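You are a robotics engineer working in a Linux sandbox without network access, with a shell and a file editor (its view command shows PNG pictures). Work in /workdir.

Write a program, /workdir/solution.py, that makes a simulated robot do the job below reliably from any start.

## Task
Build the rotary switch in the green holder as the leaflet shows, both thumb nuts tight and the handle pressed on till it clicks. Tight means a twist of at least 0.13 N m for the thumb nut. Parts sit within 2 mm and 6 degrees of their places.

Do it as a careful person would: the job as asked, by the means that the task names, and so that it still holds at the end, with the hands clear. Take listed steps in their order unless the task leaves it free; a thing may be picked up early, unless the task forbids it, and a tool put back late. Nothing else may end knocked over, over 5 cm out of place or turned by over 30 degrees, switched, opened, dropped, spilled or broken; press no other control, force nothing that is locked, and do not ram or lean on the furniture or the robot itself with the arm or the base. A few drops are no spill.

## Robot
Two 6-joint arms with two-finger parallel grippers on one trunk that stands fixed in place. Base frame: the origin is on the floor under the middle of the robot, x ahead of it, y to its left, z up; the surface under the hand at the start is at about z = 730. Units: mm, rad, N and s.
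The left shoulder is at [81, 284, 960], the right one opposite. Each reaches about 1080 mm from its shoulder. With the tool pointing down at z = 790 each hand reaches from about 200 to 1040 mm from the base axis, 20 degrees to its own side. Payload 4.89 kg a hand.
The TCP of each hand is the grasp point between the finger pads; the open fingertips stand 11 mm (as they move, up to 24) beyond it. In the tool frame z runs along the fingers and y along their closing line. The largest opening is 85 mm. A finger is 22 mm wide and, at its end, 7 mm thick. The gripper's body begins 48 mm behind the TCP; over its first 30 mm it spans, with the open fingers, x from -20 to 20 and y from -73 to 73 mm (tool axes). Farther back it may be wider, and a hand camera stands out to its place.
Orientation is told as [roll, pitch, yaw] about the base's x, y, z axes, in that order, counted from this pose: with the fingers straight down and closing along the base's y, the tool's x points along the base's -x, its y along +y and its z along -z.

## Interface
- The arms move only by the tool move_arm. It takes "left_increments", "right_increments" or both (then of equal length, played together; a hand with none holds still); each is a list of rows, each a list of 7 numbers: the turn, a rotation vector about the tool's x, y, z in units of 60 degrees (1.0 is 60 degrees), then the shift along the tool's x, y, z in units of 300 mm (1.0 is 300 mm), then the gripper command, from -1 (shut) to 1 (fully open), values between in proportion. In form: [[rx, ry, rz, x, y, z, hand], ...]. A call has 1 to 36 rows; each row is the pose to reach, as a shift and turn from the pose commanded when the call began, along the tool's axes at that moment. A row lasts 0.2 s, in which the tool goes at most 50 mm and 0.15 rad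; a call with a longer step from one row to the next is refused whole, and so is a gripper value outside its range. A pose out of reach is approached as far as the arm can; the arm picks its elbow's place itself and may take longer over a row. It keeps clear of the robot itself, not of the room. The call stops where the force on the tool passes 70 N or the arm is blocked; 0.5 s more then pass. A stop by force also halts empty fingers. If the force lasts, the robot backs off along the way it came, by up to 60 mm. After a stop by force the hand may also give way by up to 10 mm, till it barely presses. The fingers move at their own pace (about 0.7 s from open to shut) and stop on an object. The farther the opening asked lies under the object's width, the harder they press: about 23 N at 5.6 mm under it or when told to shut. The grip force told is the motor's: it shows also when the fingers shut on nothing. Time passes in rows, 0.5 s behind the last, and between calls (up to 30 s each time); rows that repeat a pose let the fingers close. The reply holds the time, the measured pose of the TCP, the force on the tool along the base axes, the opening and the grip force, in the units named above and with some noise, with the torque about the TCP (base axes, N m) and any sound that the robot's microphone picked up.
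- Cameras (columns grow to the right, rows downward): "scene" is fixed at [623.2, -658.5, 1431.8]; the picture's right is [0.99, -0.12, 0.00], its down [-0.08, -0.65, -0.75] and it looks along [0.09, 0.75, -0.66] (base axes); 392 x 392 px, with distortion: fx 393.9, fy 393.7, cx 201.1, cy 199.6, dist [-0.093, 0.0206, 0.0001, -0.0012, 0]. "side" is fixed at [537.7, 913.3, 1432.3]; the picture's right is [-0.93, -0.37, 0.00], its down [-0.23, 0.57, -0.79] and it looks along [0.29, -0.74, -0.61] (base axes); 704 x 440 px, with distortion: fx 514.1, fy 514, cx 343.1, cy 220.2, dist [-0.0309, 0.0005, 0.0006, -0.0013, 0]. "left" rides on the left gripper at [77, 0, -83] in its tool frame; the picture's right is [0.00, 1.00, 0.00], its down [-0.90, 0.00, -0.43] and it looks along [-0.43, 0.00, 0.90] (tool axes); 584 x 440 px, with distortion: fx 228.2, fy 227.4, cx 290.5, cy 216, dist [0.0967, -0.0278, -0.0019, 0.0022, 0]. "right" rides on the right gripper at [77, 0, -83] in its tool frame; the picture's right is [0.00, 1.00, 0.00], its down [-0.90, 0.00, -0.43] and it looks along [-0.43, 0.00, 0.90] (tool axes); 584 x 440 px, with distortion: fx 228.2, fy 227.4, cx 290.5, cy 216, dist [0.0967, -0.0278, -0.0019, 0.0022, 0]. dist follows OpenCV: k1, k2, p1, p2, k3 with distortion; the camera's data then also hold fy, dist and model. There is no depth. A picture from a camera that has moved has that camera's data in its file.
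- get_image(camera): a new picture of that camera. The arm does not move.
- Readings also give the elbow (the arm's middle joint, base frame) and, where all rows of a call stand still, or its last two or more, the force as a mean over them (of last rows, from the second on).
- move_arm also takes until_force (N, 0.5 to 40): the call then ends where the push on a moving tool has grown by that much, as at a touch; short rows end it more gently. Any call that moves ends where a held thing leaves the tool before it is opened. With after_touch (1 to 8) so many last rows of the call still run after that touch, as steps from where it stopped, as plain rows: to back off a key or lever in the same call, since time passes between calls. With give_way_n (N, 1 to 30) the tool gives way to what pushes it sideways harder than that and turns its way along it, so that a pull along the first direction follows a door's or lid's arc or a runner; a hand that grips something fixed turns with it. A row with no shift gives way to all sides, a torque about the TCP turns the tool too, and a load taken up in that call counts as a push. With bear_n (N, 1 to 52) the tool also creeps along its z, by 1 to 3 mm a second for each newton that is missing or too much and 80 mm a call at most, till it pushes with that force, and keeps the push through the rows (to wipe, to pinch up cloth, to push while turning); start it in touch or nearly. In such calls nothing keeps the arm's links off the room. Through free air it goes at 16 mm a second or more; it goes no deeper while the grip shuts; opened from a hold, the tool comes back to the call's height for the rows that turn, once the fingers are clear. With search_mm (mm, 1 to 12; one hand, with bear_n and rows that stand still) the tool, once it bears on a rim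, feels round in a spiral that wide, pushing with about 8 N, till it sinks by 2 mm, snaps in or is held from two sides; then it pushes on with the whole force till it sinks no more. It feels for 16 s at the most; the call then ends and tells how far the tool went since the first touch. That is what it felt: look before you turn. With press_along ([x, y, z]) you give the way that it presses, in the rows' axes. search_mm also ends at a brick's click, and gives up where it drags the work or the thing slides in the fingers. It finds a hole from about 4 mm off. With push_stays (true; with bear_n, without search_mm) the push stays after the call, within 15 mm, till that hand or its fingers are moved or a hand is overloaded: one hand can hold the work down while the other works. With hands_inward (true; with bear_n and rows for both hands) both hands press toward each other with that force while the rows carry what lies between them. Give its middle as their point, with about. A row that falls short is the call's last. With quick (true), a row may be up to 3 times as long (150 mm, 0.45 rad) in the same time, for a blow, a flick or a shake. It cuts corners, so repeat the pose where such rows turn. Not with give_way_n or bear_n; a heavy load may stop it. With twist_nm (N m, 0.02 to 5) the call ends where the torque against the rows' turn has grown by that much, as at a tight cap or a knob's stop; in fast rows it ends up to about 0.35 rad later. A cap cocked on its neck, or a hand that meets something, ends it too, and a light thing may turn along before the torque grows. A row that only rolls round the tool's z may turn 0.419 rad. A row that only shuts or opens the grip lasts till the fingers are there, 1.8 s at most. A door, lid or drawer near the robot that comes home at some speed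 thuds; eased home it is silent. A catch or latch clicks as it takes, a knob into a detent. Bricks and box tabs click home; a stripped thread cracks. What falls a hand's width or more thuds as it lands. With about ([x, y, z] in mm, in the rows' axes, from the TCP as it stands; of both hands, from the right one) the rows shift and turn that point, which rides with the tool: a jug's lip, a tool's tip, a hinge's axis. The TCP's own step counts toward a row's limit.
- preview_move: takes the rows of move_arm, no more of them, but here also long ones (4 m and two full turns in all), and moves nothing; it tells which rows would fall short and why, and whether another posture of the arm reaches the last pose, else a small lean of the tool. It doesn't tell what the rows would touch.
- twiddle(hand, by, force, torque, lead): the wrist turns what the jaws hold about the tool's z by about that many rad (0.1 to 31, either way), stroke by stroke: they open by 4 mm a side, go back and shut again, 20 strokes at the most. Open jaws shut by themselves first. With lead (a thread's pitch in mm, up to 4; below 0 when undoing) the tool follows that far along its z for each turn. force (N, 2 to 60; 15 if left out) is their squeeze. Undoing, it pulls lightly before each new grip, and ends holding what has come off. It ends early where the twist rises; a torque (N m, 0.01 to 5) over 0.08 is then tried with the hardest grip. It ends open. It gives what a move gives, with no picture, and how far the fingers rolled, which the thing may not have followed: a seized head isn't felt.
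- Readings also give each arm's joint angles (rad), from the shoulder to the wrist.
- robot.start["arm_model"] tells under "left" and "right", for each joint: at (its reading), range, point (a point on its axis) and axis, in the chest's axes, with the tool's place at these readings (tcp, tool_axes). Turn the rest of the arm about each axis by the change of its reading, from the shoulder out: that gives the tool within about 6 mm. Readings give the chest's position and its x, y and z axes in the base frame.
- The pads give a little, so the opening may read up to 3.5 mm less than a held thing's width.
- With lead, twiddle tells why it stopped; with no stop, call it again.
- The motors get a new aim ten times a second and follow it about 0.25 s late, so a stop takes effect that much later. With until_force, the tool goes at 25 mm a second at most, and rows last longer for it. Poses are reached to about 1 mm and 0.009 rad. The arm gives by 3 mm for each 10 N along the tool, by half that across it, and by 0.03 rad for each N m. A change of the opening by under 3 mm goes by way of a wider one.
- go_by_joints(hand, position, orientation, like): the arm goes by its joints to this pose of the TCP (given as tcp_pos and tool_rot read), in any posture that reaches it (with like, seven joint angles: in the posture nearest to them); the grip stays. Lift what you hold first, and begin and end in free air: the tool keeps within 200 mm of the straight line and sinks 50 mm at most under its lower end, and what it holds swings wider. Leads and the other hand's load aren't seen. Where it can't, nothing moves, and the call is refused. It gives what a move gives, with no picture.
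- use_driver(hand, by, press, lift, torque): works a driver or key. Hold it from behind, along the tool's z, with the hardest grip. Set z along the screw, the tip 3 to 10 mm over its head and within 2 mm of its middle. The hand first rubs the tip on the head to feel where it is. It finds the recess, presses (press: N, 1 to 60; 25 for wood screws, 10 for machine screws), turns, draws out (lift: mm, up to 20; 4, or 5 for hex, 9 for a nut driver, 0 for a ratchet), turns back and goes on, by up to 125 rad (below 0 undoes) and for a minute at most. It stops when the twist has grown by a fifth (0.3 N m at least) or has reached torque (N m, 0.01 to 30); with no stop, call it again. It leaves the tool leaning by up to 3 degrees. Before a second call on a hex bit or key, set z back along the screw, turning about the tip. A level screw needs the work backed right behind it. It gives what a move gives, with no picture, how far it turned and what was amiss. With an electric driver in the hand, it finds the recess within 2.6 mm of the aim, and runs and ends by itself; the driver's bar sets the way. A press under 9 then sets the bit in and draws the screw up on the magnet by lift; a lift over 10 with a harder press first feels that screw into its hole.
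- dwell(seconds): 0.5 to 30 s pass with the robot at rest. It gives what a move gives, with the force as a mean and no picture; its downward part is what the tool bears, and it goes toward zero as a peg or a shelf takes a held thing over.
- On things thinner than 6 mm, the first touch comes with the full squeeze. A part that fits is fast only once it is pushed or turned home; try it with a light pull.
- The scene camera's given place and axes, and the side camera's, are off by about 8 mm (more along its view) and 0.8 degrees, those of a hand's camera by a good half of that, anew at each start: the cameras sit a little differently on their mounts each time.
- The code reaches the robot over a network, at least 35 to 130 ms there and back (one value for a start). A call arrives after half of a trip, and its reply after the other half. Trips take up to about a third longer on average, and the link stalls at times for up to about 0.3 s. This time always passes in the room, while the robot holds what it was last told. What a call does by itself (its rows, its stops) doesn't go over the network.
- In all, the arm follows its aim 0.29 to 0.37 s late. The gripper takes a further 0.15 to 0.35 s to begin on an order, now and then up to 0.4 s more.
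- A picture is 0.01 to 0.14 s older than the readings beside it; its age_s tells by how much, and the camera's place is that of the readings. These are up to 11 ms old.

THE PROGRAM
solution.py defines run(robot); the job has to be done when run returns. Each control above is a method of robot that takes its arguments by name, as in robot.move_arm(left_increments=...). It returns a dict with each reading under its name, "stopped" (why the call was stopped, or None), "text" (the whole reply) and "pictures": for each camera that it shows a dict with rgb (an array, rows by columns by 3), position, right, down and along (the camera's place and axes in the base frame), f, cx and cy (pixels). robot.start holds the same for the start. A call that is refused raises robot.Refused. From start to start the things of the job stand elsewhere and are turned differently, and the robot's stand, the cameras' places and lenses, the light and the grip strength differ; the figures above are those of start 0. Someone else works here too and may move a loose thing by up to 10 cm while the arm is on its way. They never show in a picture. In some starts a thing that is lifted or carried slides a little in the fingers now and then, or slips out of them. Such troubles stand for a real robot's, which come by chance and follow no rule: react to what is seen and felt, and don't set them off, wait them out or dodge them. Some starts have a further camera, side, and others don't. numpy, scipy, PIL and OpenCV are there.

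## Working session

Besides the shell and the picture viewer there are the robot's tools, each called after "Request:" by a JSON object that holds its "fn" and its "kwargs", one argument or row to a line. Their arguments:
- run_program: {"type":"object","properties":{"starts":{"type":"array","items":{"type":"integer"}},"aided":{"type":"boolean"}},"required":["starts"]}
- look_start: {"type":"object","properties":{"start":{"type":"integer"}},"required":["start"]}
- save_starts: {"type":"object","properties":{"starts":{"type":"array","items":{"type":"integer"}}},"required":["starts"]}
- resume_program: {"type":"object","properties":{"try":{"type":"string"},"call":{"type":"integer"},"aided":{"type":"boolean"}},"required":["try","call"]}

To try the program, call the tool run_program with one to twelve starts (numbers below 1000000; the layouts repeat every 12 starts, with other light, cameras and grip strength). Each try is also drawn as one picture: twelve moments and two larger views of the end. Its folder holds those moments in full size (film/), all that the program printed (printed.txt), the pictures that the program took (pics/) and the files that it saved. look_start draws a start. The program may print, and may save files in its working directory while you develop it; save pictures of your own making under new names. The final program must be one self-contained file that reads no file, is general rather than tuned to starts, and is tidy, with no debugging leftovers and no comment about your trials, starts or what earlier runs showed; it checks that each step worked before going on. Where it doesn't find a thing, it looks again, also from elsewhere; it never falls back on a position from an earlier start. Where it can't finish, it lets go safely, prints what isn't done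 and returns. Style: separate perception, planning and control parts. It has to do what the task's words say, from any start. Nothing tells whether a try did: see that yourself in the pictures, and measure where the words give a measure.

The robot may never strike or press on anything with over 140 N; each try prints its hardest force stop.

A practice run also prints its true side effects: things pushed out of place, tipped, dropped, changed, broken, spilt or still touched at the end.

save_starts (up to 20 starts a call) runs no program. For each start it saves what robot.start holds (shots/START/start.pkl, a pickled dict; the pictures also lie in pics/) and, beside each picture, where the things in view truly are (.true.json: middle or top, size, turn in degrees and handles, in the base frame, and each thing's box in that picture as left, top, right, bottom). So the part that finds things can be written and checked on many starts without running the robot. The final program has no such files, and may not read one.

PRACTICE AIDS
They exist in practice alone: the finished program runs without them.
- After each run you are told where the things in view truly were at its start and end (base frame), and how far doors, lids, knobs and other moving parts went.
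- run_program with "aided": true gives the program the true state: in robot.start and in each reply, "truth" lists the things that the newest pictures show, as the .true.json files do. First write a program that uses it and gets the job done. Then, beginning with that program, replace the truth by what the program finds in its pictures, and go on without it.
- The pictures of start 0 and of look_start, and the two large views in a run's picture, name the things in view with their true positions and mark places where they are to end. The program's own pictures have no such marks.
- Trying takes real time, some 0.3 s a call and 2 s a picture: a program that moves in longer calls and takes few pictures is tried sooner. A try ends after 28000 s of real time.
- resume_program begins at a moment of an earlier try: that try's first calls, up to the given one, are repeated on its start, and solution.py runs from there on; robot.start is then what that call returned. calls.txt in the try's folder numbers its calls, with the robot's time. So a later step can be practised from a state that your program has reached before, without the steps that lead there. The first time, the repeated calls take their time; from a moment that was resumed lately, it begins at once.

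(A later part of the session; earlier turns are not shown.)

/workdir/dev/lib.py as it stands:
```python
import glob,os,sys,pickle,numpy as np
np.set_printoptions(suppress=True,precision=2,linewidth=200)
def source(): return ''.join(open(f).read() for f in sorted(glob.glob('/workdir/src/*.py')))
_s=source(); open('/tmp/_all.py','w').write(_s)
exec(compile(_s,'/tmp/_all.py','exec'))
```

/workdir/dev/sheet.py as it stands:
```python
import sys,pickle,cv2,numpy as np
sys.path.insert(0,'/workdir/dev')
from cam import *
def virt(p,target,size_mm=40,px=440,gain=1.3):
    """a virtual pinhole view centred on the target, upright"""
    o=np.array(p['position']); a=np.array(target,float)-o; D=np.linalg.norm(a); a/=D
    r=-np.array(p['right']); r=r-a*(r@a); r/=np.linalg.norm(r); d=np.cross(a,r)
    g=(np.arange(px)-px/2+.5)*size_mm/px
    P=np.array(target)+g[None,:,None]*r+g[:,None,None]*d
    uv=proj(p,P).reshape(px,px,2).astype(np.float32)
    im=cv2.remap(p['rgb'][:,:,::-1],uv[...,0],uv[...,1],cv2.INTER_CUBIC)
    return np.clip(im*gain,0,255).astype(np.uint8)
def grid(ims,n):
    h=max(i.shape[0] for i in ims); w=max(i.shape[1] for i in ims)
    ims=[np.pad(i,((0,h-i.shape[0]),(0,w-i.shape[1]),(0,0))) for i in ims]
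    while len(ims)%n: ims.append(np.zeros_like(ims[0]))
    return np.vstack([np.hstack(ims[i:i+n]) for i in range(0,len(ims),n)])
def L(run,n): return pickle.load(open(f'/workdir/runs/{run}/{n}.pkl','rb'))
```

```bash
cd /workdir/src; cat f_planning.py g_control.py
```

```text
# ======================================================================================
# Planning
# ======================================================================================

CLEAR_HEIGHT = TABLE + 115      # over everything that stands on the table
CARRYING_HEIGHT = TABLE + 30    # over the loose parts
PARKING = {'left': Pose((420, 470, 1050), FINGERS_DOWN), 'right': Pose((420, -470, 1050), FINGERS_DOWN)}
HALF_TURN = Pose(R=about_z(np.pi))
RELEASE = 6.0                   # how much wider than a fitted part the fingers open
NUT_SWEEP = 1.7                 # a longer stroke would bring a finger to the spindle


def line_of_poses(start, goal, yaws, shift, angle):
    """Poses from start (left out) to goal, at most shift and angle apart; yaws are both ends' yaws."""
    leans = [yaw_and_lean(p.R)[1] for p in (start, goal)]
    swing = np.hypot(yaws[1] - yaws[0], norm(leans[1] - leans[0])) * 1.05
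    count = max(1, int(np.ceil(max(norm(goal.p - start.p) / shift, swing / angle))))
    return [Pose(start.p + (goal.p - start.p) * t,
                 tool_axes(yaws[0] + (yaws[1] - yaws[0]) * t, leans[0] + (leans[1] - leans[0]) * t))
            for t in np.arange(1, count + 1) / count]


def box_distance(points, boxes):
    outside = np.maximum(np.maximum(boxes[:, 0] - points[:, None], points[:, None] - boxes[:, 1]), 0)
    return float(norm(outside).min(initial=40.0))


def clearance(tool, gap, points, load=None):
    """The least distance from the hand and its load (a Thing in the tool frame) to any of the points."""
    local = tool.local(points)
    local = local[(np.abs(local[:, 0]) < 130) & (np.abs(local[:, 1]) < 110) & (local[:, 2] < 130)]
    room = box_distance(load.pose.local(local), load.shape.box[None]) if load else 40.0
    local[:, 1] = np.abs(local[:, 1])
    return min(room, box_distance(local[local[:, 2] < 50], hand_boxes(gap)))


def lowest_point(tool, gap, load=None):
    corners = [(x, s * y, z) for box in hand_boxes(gap) for x, y, z in product(*box.T) for s in SIDES]
    if load:
        corners += list(load.pose.apply(list(product(*load.shape.box.T))))
    return tool.apply(corners)[:, 2].min()


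def nearby(points, pose, distance=230):
    return points[norm((points - pose.p)[:, :2]) < distance]


def viewing_pose(kinematics, target, distance, obstacles, yaw=0.0, slant=(0.0, -0.35)):
    """A tool pose that shows the target at the given slant (x, y) from the camera's axis, or None.

    Of the poses that are in reach and clear, it is the one nearest to upright and to the given yaw.
    """
    ray = CAMERA_IN_TOOL.p + CAMERA_IN_TOOL.R @ unit(np.array([*slant, 1.0])) * distance
    outward = unit((target - kinematics.shoulder)[:2])
    options = sorted(product(np.arange(0, 0.8, 0.1), np.radians(np.arange(-180, 180, 20))),
                     key=lambda o: 4 * o[0] + abs(o[1]) / 2)
    for lean, change in options:
        axes = tool_axes(yaw + change, outward * lean)
        pose = Pose(target - axes @ ray, axes)
        pose = pose.raised(max(0.0, CLEAR_HEIGHT - lowest_point(pose, FULL_GAP)))
        if (kinematics.reaches(pose) and kinematics.stretch(pose) < 0.98
                and clearance(pose, FULL_GAP, obstacles) > 25):
            return pose
    return None


def route(kinematics, start, goal, gap, obstacles, floor, load=None):
    """Poses from straight over start to straight over goal that clear all in between, or None.

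    A load is carried no higher than it has to be. Where the straight way is shut, the hand draws back first.
    """
    ends = [(pose, clearance(pose, gap, obstacles, load)) for pose in (start, goal)]

    def safe_height(pose):
        margin = min(10.0, *(room + distance_between(pose, end) / 3 - 0.5 for end, room in ends))
        rise = floor - lowest_point(pose, gap, load)
        near = nearby(obstacles, pose)
        heights = pose.p[2] + (rise if load else max(rise, 0.0)) + np.arange(0, 200, 10)
        return next((z for z in heights if clearance(pose.at_height(z), gap, near, load) >= max(margin, 0.5)), 2000)

    for back_first, back_last in ((0, 0), (60, 0), (0, 60), (70, 70), (140, 0), (0, 140), (150, 150)):
        corners = [start, start.shifted((-back_first, 0, 0)), goal.shifted((-back_last, 0, 0)), goal]
        poses = [start]
        for a, b in zip(corners, corners[1:]):
            poses += line_of_poses(a, b, [kinematics.unwound_yaw(a), kinematics.unwound_yaw(b)], 22.0, 0.13)
        heights = np.array([safe_height(pose) for pose in poses])
        heights[[0, -1]] = np.maximum(heights[[0, -1]], (start.p[2], goal.p[2]))
        heights = np.max([heights, np.r_[heights[1:], 0], np.r_[0, heights[:-1]]], 0)
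        poses = [pose.at_height(z) for pose, z in zip(poses, heights)]
        if kinematics.reaches(*poses):
            return poses
    return None


@dataclass
class Pick:
    """One way of taking a part."""
    side: str
    grip: Grip
    pitch: float
    source: Pose        # the part, turned to the one of its like poses that the grip refers to
    opening: float
    cost: float

    @property
    def hold(self):
        return self.grip.hold(self.pitch)


@dataclass
class Transfer:
    """A part, its pick and where it then goes: to its seat (final) or to a handier place on the table."""
    part: Thing
    pick: Pick
    target: Pose
    final: bool


def like_poses(shape, pose):
    """The poses in which a part looks the same."""
    count = 2 if shape.symmetry else 12
    return [pose @ Pose(R=about_z(2 * np.pi * k / count)) for k in range(count)]


def hover_pose(shape, source, grip, hold):
    """Where the hand waits and looks before it takes a part: drawn back along its fingers."""
    tool = source @ hold
    return tool.shifted(-tool.R[:, 2] * (shape.height - grip.tip + 24))


def lift_height(shape):
    return 26.0 if shape is SPINDLE else 14.0


class TransferPlanner:
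    """Chooses the arm and the hold for a part, and a stop on the table if no one hold does it all."""

    def __init__(self, kinematics, bench):
        self.kinematics, self.bench = kinematics, bench

    def plan(self, step, busy_side):
        """A transfer for one of the step's parts, straight to the seat if possible; None if none can be taken."""
        parts, seatings = [part for part in self.bench.loose() if part.shape is step.shape], self._seatings(step)
        for planner, part in product((self._to_seat, self._to_table), parts if seatings else ()):
            transfer = planner(part, seatings, self.bench.obstacles(part), busy_side)
            if transfer:
                return transfer
        return None

    def rescue(self, steps, busy_side):
        """A transfer that takes a part away before the growing stack shuts it in; None if there is no need."""
        for part in self.bench.loose():
            last = max(index for index, step in enumerate(steps) if step.shape is part.shape)
            if last == 0 or part.shape is SPINDLE or distance_between(part.pose, self.bench.holder.pose) > 160:
                continue
            stack = [Thing(step.shape, self.bench.seat(step)) for step in steps[:last]]
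            later = np.concatenate([self.bench.surroundings(), *(thing.skin for thing in self.bench.settled + stack)])
            if not any(self._shifting_picks(part, later, busy_side)):
                transfer = self._to_table(part, self._seatings(steps[last]), self.bench.obstacles(part), busy_side,
                                          later)
                if transfer:
                    return transfer
        return None

    def resting_place(self, side, shape, hold, width, near):
        """Where a held part can be put down, or None."""
        obstacles = self.bench.obstacles()
        return next((place for place in self._free_places(shape, near, obstacles)
                     if self._can_put_down(side, place @ hold, width, obstacles)), None)

    def _strain(self, side, *poses):
        """A cost for poses near the arm's limits; None if one is beyond them or near the other hand."""
        kinematics = self.kinematics[side]
        other = next(pose for name, pose in PARKING.items() if name != side)
        if not kinematics.reaches(*poses) or min(distance_between(pose, other) for pose in poses) < 270:
            return None
        return max(100 * max(kinematics.stretch(pose) - 0.96, 0) + 0.2 * abs(kinematics.roll(pose)) for pose in poses)

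    def _seatings(self, step):
        """For each (side, grip, pitch) with which the part can be fitted: the cost and the seat."""
        seat, seatings = self.bench.seat(step), {}
        obstacles = nearby(self.bench.obstacles(), seat)
        if step.shape is NUT:
            seat = seat @ Pose(R=about_z(NUT_SWEEP / 2))
        most = {NUT: 0, SPINDLE: 7}.get(step.shape, 2)
        for (rank, grip), pitch, pose in product(enumerate(FITTING_GRIPS[step.shape]), np.arange(-most, most + 1) / 10,
                                                 (seat, seat @ HALF_TURN)):
            tool = pose @ grip.hold(pitch)
            way = [tool.raised(z) for z in np.linspace(0, step.waiting_height - step.seat.p[2] + 8, 8)]
            if step.shape is NUT:
                way.append(tool @ Pose(R=about_z(NUT_SWEEP)))
            if min(clearance(at, grip.width + extra, obstacles) for at in way for extra in (0, RELEASE)) < 0.5:
                continue
            for side in self.kinematics:
                strain, key = self._strain(side, *way), (side, grip, pitch)
                if strain is not None and strain + 2 * rank < seatings.get(key, (np.inf,))[0]:
                    seatings[key] = strain + 2 * rank, pose
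        return seatings

    def _picks(self, part, ways, obstacles, busy_side):
        """Yields the picks that are in reach and clear; ways are triples of side, grip and pitch."""
        obstacles, own = nearby(obstacles, part.pose, 330), part.skin
        for (side, grip, pitch), source in product(ways, like_poses(part.shape, part.pose)):
            hold = grip.hold(pitch)
            tool, hover = source @ hold, hover_pose(part.shape, source, grip, hold)
            strain = self._strain(side, tool, hover, tool.raised(lift_height(part.shape) + 12))
            if strain is None or lowest_point(tool, grip.width) < TABLE + 1:
                continue
            way = [tool.shifted((hover.p - tool.p) * share) for share in (0.0, 0.3, 0.65, 1.0)]
            for extra in (22, 14, 8):
                opening = min(grip.width + extra, FULL_GAP)
                room = min(clearance(pose, opening, obstacles) for pose in way)
                if room >= 3 + extra / 8 and clearance(tool, opening, own) >= 1.5:
                    cost = strain + 15 * abs(pitch) + (22 - extra) / 8 + max(10 - room, 0) / 3
                    yield Pick(side, grip, pitch, source, opening, cost + 0.7 * (side != busy_side))
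                    break

    def _to_seat(self, part, seatings, obstacles, busy_side):
        options = [(pick, *seatings[pick.side, pick.grip, pick.pitch])
                   for pick in self._picks(part, seatings, obstacles, busy_side)]
        if not options:
            return None
        pick, _, seat = min(options, key=lambda option: option[0].cost + option[1])
        return Transfer(part, pick, seat, True)

    def _free_places(self, shape, near, obstacles):
        """Poses on the open table before the holder, the handiest first."""
        holder = self.bench.holder.pose
        taken = np.concatenate([obstacles, np.reshape(self.bench.specks, (-1, 3))])[:, :2]
        places = [holder.p + (x, y, 0) for x in range(-250, -60, 20) for y in range(-260, 261, 20)]
        places = [place for place in places if norm(taken - place[:2]).min() > shape.radius + 32]
        places.sort(key=lambda place: norm(place - near.p) + norm(place - holder.p))
        return [Pose.upright(*place, holder.yaw + k * np.pi / 4) for place in places
                for k in (0, 4, 2, 6, 1, 3, 5, 7)]

    def _can_put_down(self, side, tool, width, obstacles):
        strain = self._strain(side, tool, tool.raised(50))
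        return strain is not None and strain < 2 and clearance(tool, min(width + 14, FULL_GAP), obstacles) > 6

    def _shifting_picks(self, part, obstacles, busy_side):
        ways = [(side, grip, pitch * 0.16) for pitch in sorted(range(-5, 6), key=abs)
                for side, grip in product(self.kinematics, shifting_grips(part.shape))]
        return self._picks(part, ways, obstacles, busy_side)

    def _to_table(self, part, seatings, obstacles, busy_side, later=None):
        """A transfer to a place from which the part can go to its seat, among the obstacles of later."""
        if part.shape is SPINDLE:
            return None
        picks = sorted(self._shifting_picks(part, obstacles, busy_side), key=lambda pick: pick.cost)[:6]
        later = obstacles if later is None else np.concatenate([obstacles, later])
        stops = ((pick, place) for place in self._free_places(part.shape, part.pose, obstacles) for pick in picks
                 if self._can_put_down(pick.side, place @ pick.hold, pick.grip.width, obstacles))
        return next((Transfer(part, pick, place, False) for pick, place in islice(stops, 60)
                     if self._to_seat(Thing(part.shape, place), seatings, later, pick.side)), None)


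# ======================================================================================
# Control
# ======================================================================================

class Trouble(Exception):
    """Something did not go as planned."""


class Arm:
    """One arm with its gripper and camera. Goals are poses of the TCP in the base frame."""

    ROW_SHIFT = 40.0
    ROW_TURN = 0.14
    ROWS_PER_CALL = 30
    TURN_PER_CALL = 2.6

    def __init__(self, robot, side):
        self.robot, self.side = robot, side
        self.readings = dict(robot.start)
        self.kinematics = Kinematics(robot.start['arm_model'][side], np.array(robot.start['chest position']))
        self.mount = CameraMount()
        self.aim = self.pose            # the pose last commanded
        self.opening = FULL_GAP         # the opening to command
        self.load = None                # the Thing in the fingers, in the tool frame
        self.load_width = 0.0

    def _reading(self, name):
        return np.array(self.readings[f'{self.side}_{name}'], float)

    @property
    def pose(self):
        return Pose(self._reading('tcp_pos'),
                    Rotation.from_euler('xyz', self._reading('tool_rot')).as_matrix() @ FINGERS_DOWN)

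    @property
    def gap(self):
        return float(self._reading('finger_gap'))

    @property
    def force(self):
        return self._reading('wrist_force')

    @property
    def twist(self):
        """The torque against a positive roll of the tool."""
        return float(-self._reading('torque') @ self.aim.R[:, 2])

    @property
    def holding(self):
        return self.load is not None and self.gap > self.load_width - 4

    @property
    def span(self):
        """The gap that the fingers have or are about to have."""
        return self.load_width if self.load else self.opening

    def _send(self, poses, **options):
        """One call of move_arm through the given poses. Returns why it was stopped, or None."""
        grip = float(np.clip(2 * self.opening / FULL_GAP - 1, -1, 1))
        steps = [self.aim.inverse() @ pose for pose in poses]
        rows = [[*map(float, turn_vector(s.R) / (np.pi / 3)), *map(float, s.p / 300), grip] for s in steps]
        try:
            reply = self.robot.move_arm(**{f'{self.side}_increments': rows}, **options)
        except self.robot.Refused as refusal:
            raise Trouble(f'a move was refused: {refusal}') from refusal
        self.readings.update(reply)
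        self.aim = self.pose if reply['stopped'] or 'bear_n' in options else poses[-1]
        if self.load and self.opening == 0 and not self.holding:
            raise Trouble(f'the {self.load.shape.name} left the fingers')
        return reply['stopped']

    def _line(self, start, goal, row_shift):
        """Poses from start to goal, a row apart."""
        yaws = [self.kinematics.unwound_yaw(p) for p in (start, goal)]
        return line_of_poses(start, goal, yaws, row_shift, self.ROW_TURN)

    def move(self, *goals, rest=2, row_shift=ROW_SHIFT, **options):
        """Goes through the goals in straight lines. Returns why it was stopped, or None."""
        miss = self.aim.inverse() @ self.pose
        if norm(miss.p) > 7 or norm(turn_vector(miss.R)) > 0.03:
            self.aim = self.pose
        poses = []
        for goal in goals:
            poses += self._line(poses[-1] if poses else self.aim, goal, row_shift)
        while poses:
            turns = [norm(turn_vector(self.aim.R.T @ p.R)) for p in poses[:self.ROWS_PER_CALL]]
            count = next((i for i, angle in enumerate(turns) if angle > self.TURN_PER_CALL), len(turns))
            batch, poses = poses[:count], poses[count:]
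            stopped = self._send(batch + ([] if poses else batch[-1:] * rest), **options)
            if stopped:
                return stopped
        return None

    def go(self, *goals, **options):
        """Like move, for ways that should be free."""
        stopped = self.move(*goals, **options)
        if stopped or norm(self.pose.p - goals[-1].p) > 12:
            raise Trouble(f'the {self.side} hand did not get through ({stopped or "it fell short"})')

    def shift(self, by):
        """A slow, straight move out of a tight place."""
        self.go(self.aim.shifted(by), row_shift=14.0)

    def feel(self, by, force):
        """Moves until it meets the force. Returns whether it did."""
        return bool(self.move(self.aim.shifted(by), until_force=force))

    def settle(self, goal, tolerance=0.35, point=(0.0, 0.0, 0.0)):
        """Repeats small corrections until a point of the tool frame is where the goal puts it."""
        for attempt in range(8):
            error = goal.apply(point) - self.pose.apply(point)
            if norm(error) > 12 or norm(self.force) > 15:
                raise Trouble(f'the {self.side} hand cannot settle on its place')
            if norm(error[:2]) < tolerance + 0.06 * attempt and abs(error[2]) < 1.2:
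                return
            self._send([Pose(self.aim.p + error * (1.0 if norm(error) > 2 else 0.6), goal.R)])

    def search_downward(self, width, force):
        """Feels round in a spiral for the way down."""
        down = [float(v) for v in self.aim.R.T @ -UP]
        self._send([self.aim] * 3, bear_n=force, search_mm=width, press_along=down)

    def roll_to(self, goal, opening, row_turn=0.4, **options):
        """Sets the fingers, then rolls round the tool's axis. Returns why it was stopped, or None."""
        self.opening = opening
        angle = (self.aim.inverse() @ goal).yaw
        angles = np.linspace(-angle, 0, int(np.ceil(abs(angle) / row_turn)) + 1)
        return self._send([goal @ Pose(R=about_z(a)) for a in angles], **options)

    def set_gap(self, gap):
        """Opens or shuts the fingers and waits for them. Returns the gap that they reach."""
        self.opening = gap
        self._send([self.aim])
        return self.gap

    def let_go(self, gap):
        self.load = None
        self.set_gap(min(gap, FULL_GAP))

    def heard(self, sound):
        return sound in self.readings['text']

    def look(self):
        picture = self.robot.get_image(camera=self.side)['pictures'][self.side]
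        return View(picture, self.mount, self.gap)


class Team:
    """Both arms: one works while the other stays parked."""

    def __init__(self, robot):
        self.arms = {side: Arm(robot, side) for side in PARKING}
        self.arm = self.arms['left']
        self.bench = None

    @property
    def obstacles(self):
        return self.bench.obstacles() if self.bench else np.zeros((0, 3))

    def use(self, side):
        if side != self.arm.side:
            self.park()
            self.arm = self.arms[side]
        return self.arm

    def park(self):
        self.arm.opening = FULL_GAP
        self.travel(PARKING[self.arm.side])

    def travel(self, goal):
        """Takes the working hand to the goal, over and round all that is known."""
        arm, obstacles = self.arm, self.obstacles
        for floor in (CARRYING_HEIGHT,) if arm.load else (CLEAR_HEIGHT, CARRYING_HEIGHT + 7):
            poses = route(arm.kinematics, arm.aim, goal, arm.span, obstacles, floor, arm.load)
            if poses:
                return arm.go(poses[0], *poses, poses[-1], goal, rest=3)
        raise Trouble(f'the {arm.side} hand has no clear way')

    def view(self, target, distance, yaw=0.0, slant=(0.0, -0.35)):
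        """A picture of the target by the working hand, or None if that cannot get there."""
        pose = viewing_pose(self.arm.kinematics, target, distance, self.obstacles, yaw, slant)
        if pose is None:
            return None
        self.arm.opening = FULL_GAP
        self.travel(pose)
        return self.arm.look()
```

```bash
cd /workdir/src; cat h_job.py; cat ../dev/x_log.py ../dev/x_nut.py ../dev/show.py ../dev/build.py ../dev/lg.sh
```

```text
# ======================================================================================
# The job
# ======================================================================================

class Scout:
    """Takes the hands to where they can see, and keeps the bench's record up to date."""

    OVERVIEWS = ((600, 60), (700, 200), (520, -40))                 # x and y toward the hand's own side
    CALIBRATION_VIEWS = ((-2.6, (0, -0.35), 200), (-1.57, (0.5, -0.4), 230), (-0.6, (-0.5, -0.15), 230),
                         (0.4, (0, -0.05), 205), (1.57, (-0.5, -0.45), 230), (2.6, (0.45, -0.15), 230))
    TILES = tuple((x, y, 0) for y in (-340, -115, 110, 335) for x in (-220, -30, 160))      # from the holder
    TILE_SIZE = 380

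    def __init__(self, team, steps):
        self.team, self.steps = team, steps

    @property
    def bench(self):
        return self.team.bench

    def get_bearings(self):
        """Finds the holder and the leaflet, learns how the hand cameras sit, and finds the parts."""
        self.team.use('right')
        holders, looks = [], []
        for side in ('left', 'right'):
            self.team.use(side)
            overview = self._overview()
            holders.append(self._calibrate())
            self.bench.holder.pose = mean_pose(holders)
            self.bench.leaflet = find_leaflet([overview], self.bench.holder.pose)
            looks += self._tile_views(side, np.zeros(3), 0.0)
        self.bench.note(looks, self.TILE_SIZE)

    def _overview(self):
        arm = self.team.arm
        for x, y in self.OVERVIEWS:
            self.team.travel(Pose((x, y if arm.side == 'left' else -y, 1080), tool_axes(0.0, (0.45, 0.0))))
            view = arm.look()
            if self.bench:
                return view
            holder = find_fixture([(view, np.array([750, arm.aim.p[1], TABLE]))], HOLDER, 620)
            if holder:
                self.team.bench = Bench(holder, find_leaflet([view], holder.pose), self.steps)
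                return view
        raise Trouble('the green holder is not in sight')

    def _calibrate(self):
        """Learns the working hand's camera mount from the holder. Returns the holder's pose."""
        arm, holder = self.team.arm, self.bench.holder.pose
        heading = arm.kinematics.heading(Pose(holder.p, FINGERS_DOWN))
        for offset in (0.0, 0.3):
            views, tools = [], []
            for yaw, slant, distance in self.CALIBRATION_VIEWS:
                view = self.team.view(holder.p + UP * HOLDER.height, distance, heading + yaw + offset, slant)
                if view:
                    views.append(view)
                    tools.append(arm.pose)
            if len(views) >= 4:
                arm.mount.correction = Pose()
                arm.mount.match_readings(views, tools)
                pose, scores = calibrate(views, HOLDER, holder)
                if np.median(scores) > 0.45:
                    return pose
        raise Trouble(f'the {arm.side} camera does not show the holder well enough')

    def _tile_views(self, side, offset, yaw):
        middles = [self.bench.holder.pose.p + tile + offset for tile in self.TILES]
        looks = [(self.team.view(middle, 240, yaw), middle) for middle in middles
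                 if (middle[1] > 0) == (side == 'left')]
        return [look for look in looks if look[0]]

    def survey_again(self, count):
        """Looks over the whole table anew, from other places each time."""
        looks = []
        for side in sorted(PARKING, key=lambda name: name != self.team.arm.side):
            self.team.use(side)
            looks += self._tile_views(side, about_z(2.0 * count) @ (50, 0, 0), 1.2 * (-1) ** count)
        self.bench.sightings = []
        self.bench.note(looks, self.TILE_SIZE)

    def look_round(self, place):
        """Looks at the table round a place from two sides."""
        middle = np.array([*place[:2], TABLE])
        heading = self.team.arm.kinematics.heading(Pose(middle, FINGERS_DOWN))
        views = [self.team.view(middle, 230, heading + yaw) for yaw in (-1.0, 1.0)]
        self.bench.note([(view, middle) for view in views if view], 330)

    def look_at(self, part):
        """The part as the working hand sees it from close by; None if it is no longer there."""
        view, bench = self.team.arm.look(), self.bench
        if part.shape is SPINDLE:
            pose, score = refine([view], STAND, part.pose @ SPINDLE_IN_STAND.inverse(), cover=[part])
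            return Thing(SPINDLE, pose @ SPINDLE_IN_STAND) if score > 0.3 else part
        return identify(view, part, bench.missing, bench.settled)


class Builder:
    """Does the leaflet's steps, one after the other."""

    ROUNDS_PER_STEP = 6
    SEATED = 1.8            # a part that ends higher over its seat than this is not in it
    LIGHT_GRIP = 13.5       # on a nut this opening slips long before the thread can come to harm
    STROKE_GAP = 24.0
    NUT_TWIST = 0.2

    def __init__(self, robot):
        self.team = Team(robot)
        self.to_do = leaflet_steps()
        self.scout = Scout(self.team, self.to_do)
        self.planner = None
        self.surveys = 0

    @property
    def arm(self):
        return self.team.arm

    @property
    def bench(self):
        return self.team.bench

    def build(self):
        self.scout.get_bearings()
        self.planner = TransferPlanner({side: arm.kinematics for side, arm in self.team.arms.items()}, self.bench)
        while self.to_do:
            self._do(self.to_do[0])
            self.to_do.pop(0)

    def _do(self, step):
        for _ in range(self.ROUNDS_PER_STEP):
            try:
                if self._advance(step):
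                    return
            except Trouble as trouble:
                print(f'{step.name}: {trouble}')
                self._recover()
        raise Trouble(f'the {step.name} could not be fitted')

    def _advance(self, step):
        """Moves one part, or looks for one. Returns whether the step is done."""
        plan = self.planner.rescue(self.to_do, self.arm.side) or self.planner.plan(step, self.arm.side)
        if not plan:
            self.surveys += 1
            if self.surveys > 1:
                raise SystemError
            self.scout.survey_again(self.surveys)
            return False
        if not self._take(plan.part, plan.pick):
            return False
        if plan.final:
            self._fit(step, plan.target)
        else:
            self._put_down(plan.target)
        return plan.final

    def _take(self, part, pick):
        """Picks the part up. Returns False, with the record put right, if it is not where it was."""
        arm, shape = self.team.use(pick.side), part.shape
        arm.opening = pick.opening
        self.team.travel(hover_pose(shape, pick.source, pick.grip, pick.hold))
        seen = self.scout.look_at(Thing(shape, pick.source))
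        self.bench.forget(part)
        if seen:
            self.bench.confirm(seen)
        else:
            self.scout.look_round(part.pose.p)
        if not seen or seen.shape is not shape or not close_to(seen.pose, pick.source, 3.0, 0.12):
            return False
        tool = seen.pose @ pick.hold
        arm.settle(hover_pose(shape, seen.pose, pick.grip, pick.hold), 1.0)
        if arm.feel(tool.p - arm.pose.p, 6) and norm(arm.pose.p - tool.p) > 2.5:
            raise Trouble(f'the fingers met something beside the {shape.name}')
        arm.settle(tool, 0.5)
        if not -3.5 < arm.set_gap(0) - pick.grip.width < 1.5:
            raise Trouble(f'the fingers shut to {arm.gap} mm on the {shape.name}')
        place = arm.pose.local(seen.pose.p) * (1, 0, 1)
        arm.load, arm.load_width = Thing(shape, Pose(place, pick.hold.inverse().R)), pick.grip.width
        self.bench.forget(seen)
        arm.shift(UP * lift_height(shape))
        return True

    def _put_down(self, place):
        arm = self.arm
        load, tool = arm.load, place @ arm.load.pose.inverse()
        self.team.travel(tool.raised(16))
        if not arm.feel(UP * -20, 4) or arm.pose.p[2] > tool.p[2] + 10:
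            raise Trouble(f'the {load.shape.name} did not come to rest on the table')
        arm.let_go(arm.load_width + 14)
        self.bench.confirm(Thing(load.shape, place))
        arm.shift(-arm.aim.R[:, 2] * (load.shape.height + 12))

    def _fit(self, step, seat):
        arm = self.arm
        self.team.travel(seat.at_height(TABLE + step.waiting_height) @ arm.load.pose.inverse())
        view = arm.look()
        seat = true_seat(view, step, seat, self.bench.settled, arm.load)
        self._slide_in(step, seat)
        if step.shape is NUT:
            self._screw_down()
            seat = seat.at_height(TABLE + PLATE_TOP)
        elif step.shape is HANDLE:
            self._press_home(seat)
        arm.let_go(arm.load_width + RELEASE)
        arm.shift(UP * (TABLE + SPINDLE_TOP + 22 - lowest_point(arm.aim, arm.opening)))
        self._check_fitted(Thing(step.shape, seat))

    def _height_over(self, seat):
        return (self.arm.pose @ self.arm.load.pose).p[2] - seat.p[2]

    def _slide_in(self, step, seat):
        """Lowers the held part into its seat, feeling for the way wherever it stands on a rim."""
        arm = self.arm
        allowed = self.SEATED + (step.entry - step.seat.p[2] - 6 if step.shape is HANDLE else 0)
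        over_entry = seat.at_height(TABLE + step.entry + 2) @ arm.load.pose.inverse()
        for width in (3, 4.5):
            arm.settle(over_entry.at_height(arm.pose.p[2]), 1.2)
            if arm.feel(UP * (over_entry.p[2] - arm.pose.p[2]), 6) and arm.pose.p[2] > over_entry.p[2] + 4:
                raise Trouble(f'the {step.shape.name} met something over its place')
            arm.settle(over_entry, point=arm.load.pose.p)
            for _ in range(3):
                arm.feel(UP * -(self._height_over(seat) + 3), 6)
                height = self._height_over(seat)
                if height < allowed:
                    return
                arm.search_downward(width, 8)
                if self._height_over(seat) > height - 1.5:
                    break
            arm.shift(UP * (over_entry.p[2] + 4 - arm.pose.p[2]))
        raise Trouble(f'the {step.shape.name} does not go into its seat')

    def _screw_down(self):
        """Turns the held nut down in strokes, lightly at first, until it resists with more than is asked."""
        arm = self.arm
        start = arm.aim.raised(-0.5)
        end = start @ Pose(R=about_z(NUT_SWEEP))
        free_strokes = int((THREAD_START - PLATE_TOP) / NUT_PITCH * 2 * np.pi / NUT_SWEEP)
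        for stroke in range(free_strokes):
            arm.roll_to(end, self.LIGHT_GRIP if stroke else 0)
            arm.roll_to(start, self.STROKE_GAP)
        stops = 0
        for _ in range(16):
            arm.set_gap(0)
            stopped = arm.roll_to(end, 0, 0.08 if stops else 0.2, twist_nm=self.NUT_TWIST)
            stops = stops + 1 if stopped else 0
            if stops == 2:
                return
            arm.roll_to(start, self.STROKE_GAP)
        raise Trouble('the nut does not come tight')

    def _press_home(self, seat):
        arm = self.arm
        for force in (12, 20, 28, 36):
            arm.feel(UP * -(self._height_over(seat) + 12), force)
            if arm.heard('click'):
                return
        raise Trouble('the handle does not click')

    def _check_fitted(self, thing):
        self.arm.set_gap(FULL_GAP)
        seen = seated_pose([self.arm.look()], thing, self.bench.settled)
        self.bench.mark_fitted(thing)

    def _recover(self):
        """Gets the working hand free and empty, and the record right again."""
        arm = self.arm
        if arm.holding:
            hold = arm.load.pose.inverse()
            place = self.planner.resting_place(arm.side, arm.load.shape, hold, arm.load_width, arm.pose)
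            if place and arm.load.shape is not SPINDLE:
                return self._put_down(place)
        lost = arm.load
        arm.let_go(max(arm.gap + 8, arm.opening))
        arm.shift(UP * 30)
        self.scout.look_round(arm.pose.p)
        if lost and lost.shape is SPINDLE:
            self.bench.confirm(Thing(SPINDLE, self.bench.stand.pose @ SPINDLE_IN_STAND))

    def finish(self):
        """Leaves both hands empty and clear of the work."""
        self.team.park()


def run(robot):
    builder = Builder(robot)
    try:
        builder.build()
    except (Trouble, SystemError) as trouble:
        print(f'Giving up: {trouble}. Not done: {", ".join(step.name for step in builder.to_do)}.')
    builder.finish()
import pickle,os,sys,time,traceback
np.set_printoptions(suppress=True,precision=2,linewidth=250)
LOG=open('log.txt','w'); STATE={'n':0,'t':0.0,'step':'setup','calls':0}
def log(*a): LOG.write(f"[{STATE['calls']} {STATE['t']:.0f}] "+' '.join(str(x) for x in a)+'\n'); LOG.flush()
def fp(p): return f'{p.p} yaw {np.degrees(p.yaw):.1f}'
def dpose(a,b):
    d=a.inverse()@b; return f'{d.p} {np.degrees(turn_vector(d.R))}'
def wrapm(cls,name,before=None,after=None):
    f=getattr(cls,name)
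    def g(self,*a,**k):
        if before: before(self,*a,**k)
        r=f(self,*a,**k)
        if after: after(self,r,*a,**k)
        return r
    setattr(cls,name,g)
def brief(a):
    t=a.readings['text']; extra=[l for l in t.split('\n') if not l.startswith(('left_','right_','time','chest','left joints','right joints'))]
    e=' '.join(extra).replace('the force on the tool changed by as much as was asked; the commanded pose now lies on the row\'s line, as far along as the tool got','force')
    return f"p {a.pose.p} F {a.force} T {a._reading('torque')} gap {a.gap} {a._reading('finger_force')} {e[:400]}"
_send0=Arm._send
def _send(self,poses,**o):
    try: return _send0(self,poses,**o)
    finally:
        STATE['t']=self.readings['time']; STATE['calls']+=1
        who=[f.name for f in traceback.extract_stack()[-6:-1] if f.name not in ('g','move','go')]
        log('    ',self.side[0],'/'.join(who[-2:]),len(poses),{k:v for k,v in o.items() if k!='press_along'} or '',brief(self))
Arm._send=_send
def _look(self):
    pic=self.robot.get_image(camera=self.side)['pictures'][self.side]; STATE['n']+=1; STATE['calls']+=1
    who=[f.name for f in traceback.extract_stack()[-5:-1] if f.name not in ('g','view','<listcomp>')][-1].strip('_')
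    name=f"{STATE['n']:03d}_{STATE['step'].replace(' ','')}_{who}"; m=self.mount
    d={k:v for k,v in pic.items() if k!='rgb'}; d['png']=cv2.imencode('.png',pic['rgb'])[1]
    b=STATE.get('team') and STATE['team'].bench
    th=lambda L:[(t.shape.name,t.pose.p,t.pose.R,t.score) for t in L]
    os.makedirs('v',exist_ok=True)
    pickle.dump(dict(d,tcp=self.pose.p,R=self.pose.R,gap=self.gap,side=self.side,mount=[m.told.p,m.told.R,m.offset,m.correction.p,m.correction.R],
        load=self.load and th([self.load]),settled=b and th(b.settled),loose=b and th(b.loose()),leaflet=b and b.leaflet.pose.p),open(f'v/{name}.pkl','wb'))
    log('  LOOK',name); v=View(pic,self.mount,self.gap); STATE['view']=v
    return v
Arm.look=_look
wrapm(Team,'__init__',after=lambda s,r,*a:STATE.update(team=s))
def _b(s,step): STATE['step']=step.name; log('STEP',step.name,'cpu',round(time.process_time()))
wrapm(Builder,'_advance',_b)
wrapm(Builder,'_take',lambda s,part,pick:log(' TAKE',part.shape.name,fp(part.pose),round(part.score,2),pick.side,pick.grip,'pitch',pick.pitch,'open',pick.opening))
wrapm(Builder,'_put_down',lambda s,place:log(' PUT',fp(place)))
wrapm(Builder,'_recover',lambda s:log(' RECOVER',repr(sys.exc_info()[1])))
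wrapm(Builder,'_height_over',after=lambda s,r,seat:log('   over',(s.arm.pose@s.arm.load.pose).p-seat.p))
wrapm(Scout,'look_at',after=lambda s,r,part:log('  SEEN',r and (r.shape.name,dpose(part.pose,r.pose),round(r.score,2))))
wrapm(Scout,'_calibrate',after=lambda s,r:log(' CAL',fp(r),s.team.arm.mount.correction.p,np.degrees(turn_vector(s.team.arm.mount.correction.R))))
def _n(s,r,*a):
    log(' NOTE leaflet',s.leaflet.pose.p-s.holder.pose.p,round(s.leaflet.score,2),'stand',s.stand and fp(s.stand.pose))
    L=s.loose()
    for t in s.sightings[:24]: log('    ',t.shape.name,fp(t.pose),round(t.score,2),'' if t in L else 'unused')
wrapm(Bench,'note',after=_n)
_ts=true_seat
def true_seat(view,step,seat,settled,load):
    r=_ts(view,step,seat,settled,load); exp=view.tool@load.pose
    alongx=abs(load.pose.R[1,0])>.7
    p,sc=refine([view],load.shape,exp,(FIXED,3,FIXED,.1,FIXED,FIXED) if alongx else (3,FIXED,FIXED,FIXED,.1,FIXED),[t for t in settled if t.shape is SPINDLE])
    log('  HELD',step.name,dpose(exp,p),round(sc,2),'as is',round(score_in(view,load.shape,exp),2),'seat moved',dpose(seat,r))
    return r
_sp=seated_pose
def seated_pose(views,thing,settled):
    r=_sp(views,thing,settled); log('  PLACED',thing.shape.name,dpose(thing.pose,r.pose),round(r.score,2)); return r
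def _after(s,r):
    if len(s.to_do)!=3 or int(os.getcwd().split('start')[-1])!=26: return
    arm=s.arm; log('STRIP TEST'); start=STATE['start']
    for tw in (.25,.3,.35,.45,.6):
        arm.roll_to(start,24); arm.set_gap(0); arm.roll_to(start@Pose(R=about_z(NUT_SWEEP)),0,.08,twist_nm=tw); log('turned',(start.inverse()@arm.pose).yaw)
wrapm(Builder,'_screw_down',lambda s:STATE.update(start=s.arm.aim.raised(-.5)),_after)
from off import *
ALL={s.name:s for s in (*SHAPES.values(),HOLDER,STAND)}
def things(L): return [Thing(ALL.get(n) or next(s for s in EVERY if s.name==n),Pose(p,R),sc) for n,p,R,sc in L or []]
EVERY=[v for v in globals().values() if isinstance(v,Shape)]
def pvf(f):
    p=pickle.load(open(f,'rb')); m=CameraMount(); a=p['mount']; p['rgb']=cv2.imdecode(p['png'],1)
    m.told=Pose(a[0],a[1]); m.offset=a[2]; m.correction=Pose(a[3],a[4]); v=View(p,m,p['gap']); v.raw=p; v.name=os.path.basename(f)[:-4]
    v.settled=things(p['settled']); v.loose=things(p['loose']); v.load=(things(p['load']) or [None])[0]; v.run=f.split('/')[-3]
    return v
def pvs(run,name): return [pvf(f) for f in sorted(glob.glob(f'/workdir/runs/{run}*/v/{name}*.pkl'))]
def pv(run,name): return pvs(run,name)[0]
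def crop(v,z=2,box=(170,140,410,380),gain=1.3):
    im=v.rgb[box[1]:box[3],box[0]:box[2],::-1][::-1,::-1]
    return label(np.ascontiguousarray(np.clip(cv2.resize(im,None,fx=z,fy=z,interpolation=cv2.INTER_CUBIC)*gain,0,255).astype(np.uint8)),v.run[-2:]+' '+v.name)
def around(v,p,r=40,px=300,gain=1.3):
    c=v.project(np.array([p]))[0]; s=px/(2*r); A=np.array([[-s,0,px/2+s*c[0]],[0,-s,px/2+s*c[1]]])
    return label(np.clip(cv2.warpAffine(v.rgb[:,:,::-1].copy(),A,(px,px),flags=cv2.INTER_CUBIC)*gain,0,255).astype(np.uint8),v.run[-2:]+' '+v.name)
if __name__=='__main__':
    save([crop(v,1.6) for a in sys.argv[1:] for v in pvs(*a.split('/'))],4)
import sys,glob
s=''.join(open(f).read() for f in sorted(glob.glob('/workdir/src/*.py')))
for f in sys.argv[1:]: s+='\n\n'+open(f'/workdir/dev/{f}.py').read()
open('/workdir/solution.py','w').write(s.rstrip('\n')+'\n'); compile(s,'solution.py','exec'); print(len(s.splitlines()),'lines')
#!/bin/bash
# lg.sh run pattern nlines [occurrence]
awk -v p="$2" -v k="${4:-1}" '$0~p{c++} c>=k' /workdir/runs/$1*/log.txt | grep -v -E "/settle|^\S+ \S+      [a-z ]+ \[.* yaw" | sed -E 's/ T \[[^]]*\]//; s/; the commanded pose is now the measured one//; s/ +/ /g; s/\[ /[/g' | cut -c1-${W:-200} | head -$3
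```

```bash
cd /workdir; cat dev/off.py dev/t_leaf.py dev/truth.py; ls start0/pics shots data tmp | head -100; ls runs/017_start27 runs/017_start27/v | head -150
```

```text
import sys; sys.path.insert(0,'/workdir/dev')
from lib import *
from truth import truth,holder_of
from sheet import grid
import time
def load(i,f=None):
    D=pickle.load(open(f or f'/workdir/data/s{i}.pkl','rb')); M={s:CameraMount() for s in ('left','right')}; V={}
    for n,p in D.items():
        side='left' if 'left' in n else 'right' if 'right' in n else p.get('side')
        V[n]=View(p,M[side],p['gap']) if side else View(p)
        V[n].side=side; V[n].raw=p
    for s in M:
        vs=[v for n,v in V.items() if v.side==s and n.startswith('cal')]
        if vs: M[s].match_readings(vs,[Pose(v.raw['tcp'],v.raw['R']) for v in vs])
    return V,M
def calibrated(i):
    V,M=load(i); C=pickle.load(open('/workdir/data/cal.pkl','rb'))[i]
    for s in M: M[s].correction=Pose(*C[s][0])
    return V,M,Pose(*C['left'][1])
def overlay(v,items,px=300,gain=1.4,cover=(),pad=1.3,dots=True):
    uv=np.concatenate([picture_edges(v,s,p,cover)[1] for s,p in items])
    if not len(uv): return np.zeros((px,px,3),np.uint8)
    c=(uv.min(0)+uv.max(0))/2; s=px/((uv.max(0)-uv.min(0)).max()*pad+4); A=np.array([[s,0,px/2-s*c[0]],[0,s,px/2-s*c[1]]])
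    im=np.clip(cv2.warpAffine(v.rgb[:,:,::-1].copy(),A,(px,px),flags=cv2.INTER_CUBIC)*gain,0,255).astype(np.uint8)
    if dots:
      for q in uv@A[:,:2].T+A[:,2]: cv2.circle(im,(int(q[0]*16),int(q[1]*16)),12,(255,0,255),-1,cv2.LINE_AA,4)
    return np.ascontiguousarray(im[::-1,::-1])
def label(im,t): cv2.putText(im,t,(3,13),0,.45,(0,255,255),1,cv2.LINE_AA); return im
def save(ims,n,name='a'): cv2.imwrite(f'/workdir/tmp/{name}.png',grid(ims,n))
SHAPES={s.name:s for s in (REAR_PLATE,DECK,RED_CAM,YELLOW_CAM,BLUE_CAM,BRIDGE,FRONT_PLATE,MARKING_PLATE,NUT,HANDLE,SPINDLE)}
def bench(i):
    D=pickle.load(open(f'/workdir/data/bench{i}.pkl','rb')); H=Pose(*D['H'])
    B=Bench(Thing(HOLDER,H),Thing(LEAFLET,Pose(D['L'],LEAFLET_AXES)),leaflet_steps()); B.stand=Thing(STAND,Pose(*D['S']))
    B.sightings=[Thing(SHAPES[n],Pose(p,R),sc) for n,p,R,sc in D['sight']]; B.specks=D['specks']
    B.spindle=Thing(SPINDLE,B.stand.pose@SPINDLE_IN_STAND)
    return B
from off import *
def mk(h,w): return Shape('leaflet','ivory',[Prism((h,w),(0,1),at=(h/2,0),trust=(1,0,0))])
tilt=turn((0,-np.radians(60),0))
ims=[]
for i in range(12):
    V,M,H=calibrated(i); vs=[V['over_left'],V['over_right']]
    L=mk(297,420); best=(-1,)
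    for dy in range(-100,101,20):
        g=Pose(H.p+(193,dy,0),tilt); sh=np.array([(x,y,0) for x in np.arange(-20,20.1,1.5) for y in np.arange(-10,10,1.5)])
        s=sum(agreement(v,picture_edges(v,L,g),sh) for v in vs)/2
        if s.max()>best[0]: best=(s.max(),g.shifted(sh[s.argmax()]))
    allv=[v for n,v in V.items() if n!='scene' and picture_edges(v,L,best[1])[4].sum()>.1]
    p=best[1]; res=[]
    for h,w in product((285,291,297,303,309),(408,414,420,426,432)):
        q,s=refine(allv,mk(h,w),p,(5,5,5,.01,.03,.01),reaches=(5,4,3,2,1.5)); res.append((s,h,w,q))
    s,h,w,q=max(res,key=lambda r:r[0])
    print(i,round(best[0],2),best[1].p-H.p,len(allv),round(s,2),h,w,q.p-H.p,np.degrees(turn_vector(q.R)))
    ims.append(overlay(vs[i%2],[(mk(h,w),q)],300,1))
save(ims,6)
import json,glob,numpy as np
def truth(i):
    T={}
    for f in glob.glob(f'/workdir/shots/{i%12}/pics/*.true.json'):
        for t in json.load(open(f))['things']: T[(t['name'],tuple(t['centre']))]=t
    return [T[k] for k in sorted(T)]
def holder_of(i):
    s=[t for t in truth(i) if t['name']=='flat spindle'][0]['centre']
    return np.array([s[0]-115,s[1]+135])
data:
bench0.pkl
bench1.pkl
bench10.pkl
bench11.pkl
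bench2.pkl
bench3.pkl
bench4.pkl
bench5.pkl
bench6.pkl
bench7.pkl
bench8.pkl
bench9.pkl
cal.pkl
find0.pkl
find1.pkl
find10.pkl
find11.pkl
find2.pkl
find3.pkl
find4.pkl
find5.pkl
find6.pkl
find7.pkl
find8.pkl
find9.pkl
parts.pkl
s0.pkl
s1.pkl
s10.pkl
s11.pkl
s2.pkl
s3.pkl
s4.pkl
s5.pkl
s6.pkl
s7.pkl
s8.pkl
s9.pkl

shots:
0
1
10
11
2
3
4
5
6
7
8
9

start0/pics:
000_left.json
000_left.png
000_right.json
000_right.png
000_scene.json
000_scene.png
000_side.json
000_side.png

tmp:
a.png
b.png
m2.pkl
scenes.png
src_v0
runs/017_start27:
calls.txt
film
film.png
log.txt
pics
printed.txt
solution.py
v

runs/017_start27/v:
001_setup_overview.pkl
002_setup_calibrate.pkl
003_setup_calibrate.pkl
004_setup_calibrate.pkl
005_setup_calibrate.pkl
006_setup_calibrate.pkl
007_setup_calibrate.pkl
008_setup_tile_views.pkl
009_setup_tile_views.pkl
010_setup_tile_views.pkl
011_setup_tile_views.pkl
012_setup_tile_views.pkl
013_setup_tile_views.pkl
014_setup_tile_views.pkl
015_setup_tile_views.pkl
016_setup_tile_views.pkl
017_setup_overview.pkl
018_setup_calibrate.pkl
019_setup_calibrate.pkl
020_setup_calibrate.pkl
021_setup_calibrate.pkl
022_setup_calibrate.pkl
023_setup_calibrate.pkl
024_setup_tile_views.pkl
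025_setup_tile_views.pkl
026_setup_tile_views.pkl
027_rearplate_look_at.pkl
028_rearplate_fit.pkl
029_rearplate_check_fitted.pkl
030_spindle_look_at.pkl
031_spindle_fit.pkl
032_spindle_check_fitted.pkl
033_deck1_look_at.pkl
034_deck1_look_round.pkl
035_deck1_look_round.pkl
036_deck1_look_at.pkl
037_deck1_fit.pkl
038_deck1_check_fitted.pkl
039_redcam_look_at.pkl
040_redcam_fit.pkl
041_redcam_check_fitted.pkl
042_bridge1_look_at.pkl
043_bridge1_fit.pkl
044_bridge1_check_fitted.pkl
045_bridge2_look_at.pkl
046_bridge2_fit.pkl
047_bridge2_check_fitted.pkl
048_deck2_look_at.pkl
049_deck2_fit.pkl
050_deck2_check_fitted.pkl
051_yellowcam_look_at.pkl
052_yellowcam_fit.pkl
053_yellowcam_check_fitted.pkl
054_bridge3_look_at.pkl
055_bridge3_fit.pkl
056_bridge3_check_fitted.pkl
057_bridge4_look_at.pkl
058_bridge4_fit.pkl
059_bridge4_check_fitted.pkl
060_deck3_look_at.pkl
061_deck3_fit.pkl
062_deck3_check_fitted.pkl
063_bluecam_look_at.pkl
064_bluecam_fit.pkl
065_bluecam_check_fitted.pkl
066_bridge5_look_at.pkl
067_bridge5_fit.pkl
068_bridge5_check_fitted.pkl
069_bridge6_look_at.pkl
070_bridge6_look_at.pkl
071_bridge6_fit.pkl
072_bridge6_look_at.pkl
073_bridge6_look_at.pkl
074_bridge6_fit.pkl
075_bridge6_check_fitted.pkl
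076_frontplate_look_at.pkl
077_frontplate_fit.pkl
078_frontplate_check_fitted.pkl
079_thumbnut1_look_at.pkl
080_thumbnut1_fit.pkl
081_thumbnut1_check_fitted.pkl
082_thumbnut2_look_at.pkl
083_thumbnut2_look_round.pkl
084_thumbnut2_look_round.pkl
085_thumbnut2_look_at.pkl
086_thumbnut2_fit.pkl
087_thumbnut2_check_fitted.pkl
088_markingplate_look_at.pkl
089_markingplate_look_at.pkl
090_markingplate_fit.pkl
091_markingplate_check_fitted.pkl
092_handle_look_at.pkl
093_handle_look_round.pkl
094_handle_look_round.pkl
095_handle_look_at.pkl
096_handle_look_round.pkl
097_handle_look_round.pkl
098_handle_look_at.pkl
099_handle_look_round.pkl
100_handle_look_round.pkl
101_handle_look_at.pkl
102_handle_look_round.pkl
103_handle_look_round.pkl
104_handle_look_at.pkl
105_handle_look_round.pkl
106_handle_look_round.pkl
107_handle_look_at.pkl
108_handle_look_round.pkl
109_handle_look_round.pkl
```

View /workdir/start0/pics/000_side.png

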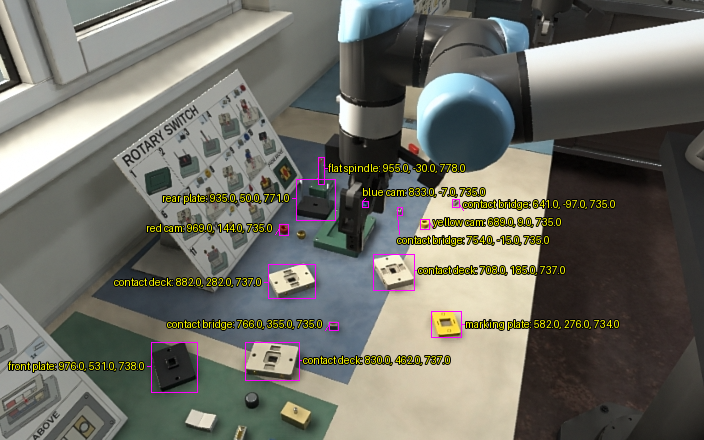

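```bash
cd /workdir; ls runs; for d in runs/00[1-4]*; do echo $d $(ls $d | tr '\n' ' ') $(ls $d/pics | wc -l); done | head -30; cat dev/mosaic.py; cat dev/x_r2.py
```

```text
002_start1
003_start1
004_start2
005_start2
006_start2
007_start2
008_start0
008_start1
008_start10
008_start11
008_start2
008_start3
008_start4
008_start5
008_start6
008_start7
008_start8
008_start9
009_start2
010_start2
011_start2
012_start2
013_start2
014_start2
015_start14
015_start17
016_start14
016_start17
017_start24
017_start26
017_start27
017_start28
017_start31
017_start34
runs/002_start1 pics 8
runs/003_start1 calls.txt film film.png pics printed.txt solution.py 10
runs/004_start2 calls.txt film film.png leaf0.pkl leaf1.pkl leaf10.pkl leaf11.pkl leaf12.pkl leaf13.pkl leaf14.pkl leaf2.pkl leaf3.pkl leaf4.pkl leaf5.pkl leaf6.pkl leaf7.pkl leaf8.pkl leaf9.pkl pics printed.txt solution.py 38
import sys; sys.path.insert(0,'/workdir/dev')
from sheet import *
from truth import *
def mosaic(i,res=1.0):
    D=pickle.load(open(f'/workdir/data/s{i}.pkl','rb')); h=holder_of(i)
    xs=np.arange(h[0]+330,h[0]-340,-res); ys=np.arange(h[1]+520,h[1]-520,-res)
    P=np.stack([*np.meshgrid(xs,ys,indexing='ij'),np.full((len(xs),len(ys)),735.)],-1)
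    best=np.zeros(P.shape[:2]); out=np.zeros(P.shape,np.uint8)
    for n,p in D.items():
        if not n.startswith('sur'): continue
        c=(P-np.array(p['position']))@Rc(p).T
        uv=proj(p,P).reshape(*P.shape[:2],2).astype(np.float32)
        ok=(c[...,2]>0)&(np.hypot(c[...,0],c[...,1])<1.6*c[...,2])&(uv[...,0]>0)&(uv[...,0]<583)&(uv[...,1]>0)&((uv[...,1]<250)|((uv[...,1]<360)&(abs(uv[...,0]-292)<65)))
        q=ok/np.linalg.norm(c,axis=2)
        im=cv2.remap(p['rgb'][:,:,::-1],uv[...,0],uv[...,1],cv2.INTER_LINEAR)
        m=q>best; out[m]=im[m]; best[m]=q[m]
    return out
if __name__=='__main__':
    cv2.imwrite('/workdir/tmp/a.png',grid([mosaic(int(i),1.15) for i in sys.argv[1:]],2))
def run(robot):
    m=M(robot); P=m.parts; m.n=4; b=iter(P['bridge'])
    for k,camshape,cl,w in ((0,None,0,0),(1,YELLOW_CAM,'x',19),(2,BLUE_CAM,'y',20)):
        z=28+15*k
        if k:
            m.pick(DECK,P['deck'][k],'y',56,6); m.over(m.at(0,0,z),104)
            if m.down()>5: m.search()
            m.release()
            m.pick(camshape,P[camshape.name][0],cl,w,5.5); m.over(m.at(0,0,z+10.5),104)
            if m.down()>2: m.search()
            m.release()
        for sd in SIDES:
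            m.pick(BRIDGE,next(b),'x',16,5.5,-6.5); m.over(m.at(0,19*sd,z+10.5),z+15)
            if m.down()>2: m.search()
            m.release(5)
    m.pick(FRONT_PLATE,P['front plate'][0],'y',56,3); m.over(m.at(0,0,73),104)
    if m.down()>5: m.search()
    m.release()
```

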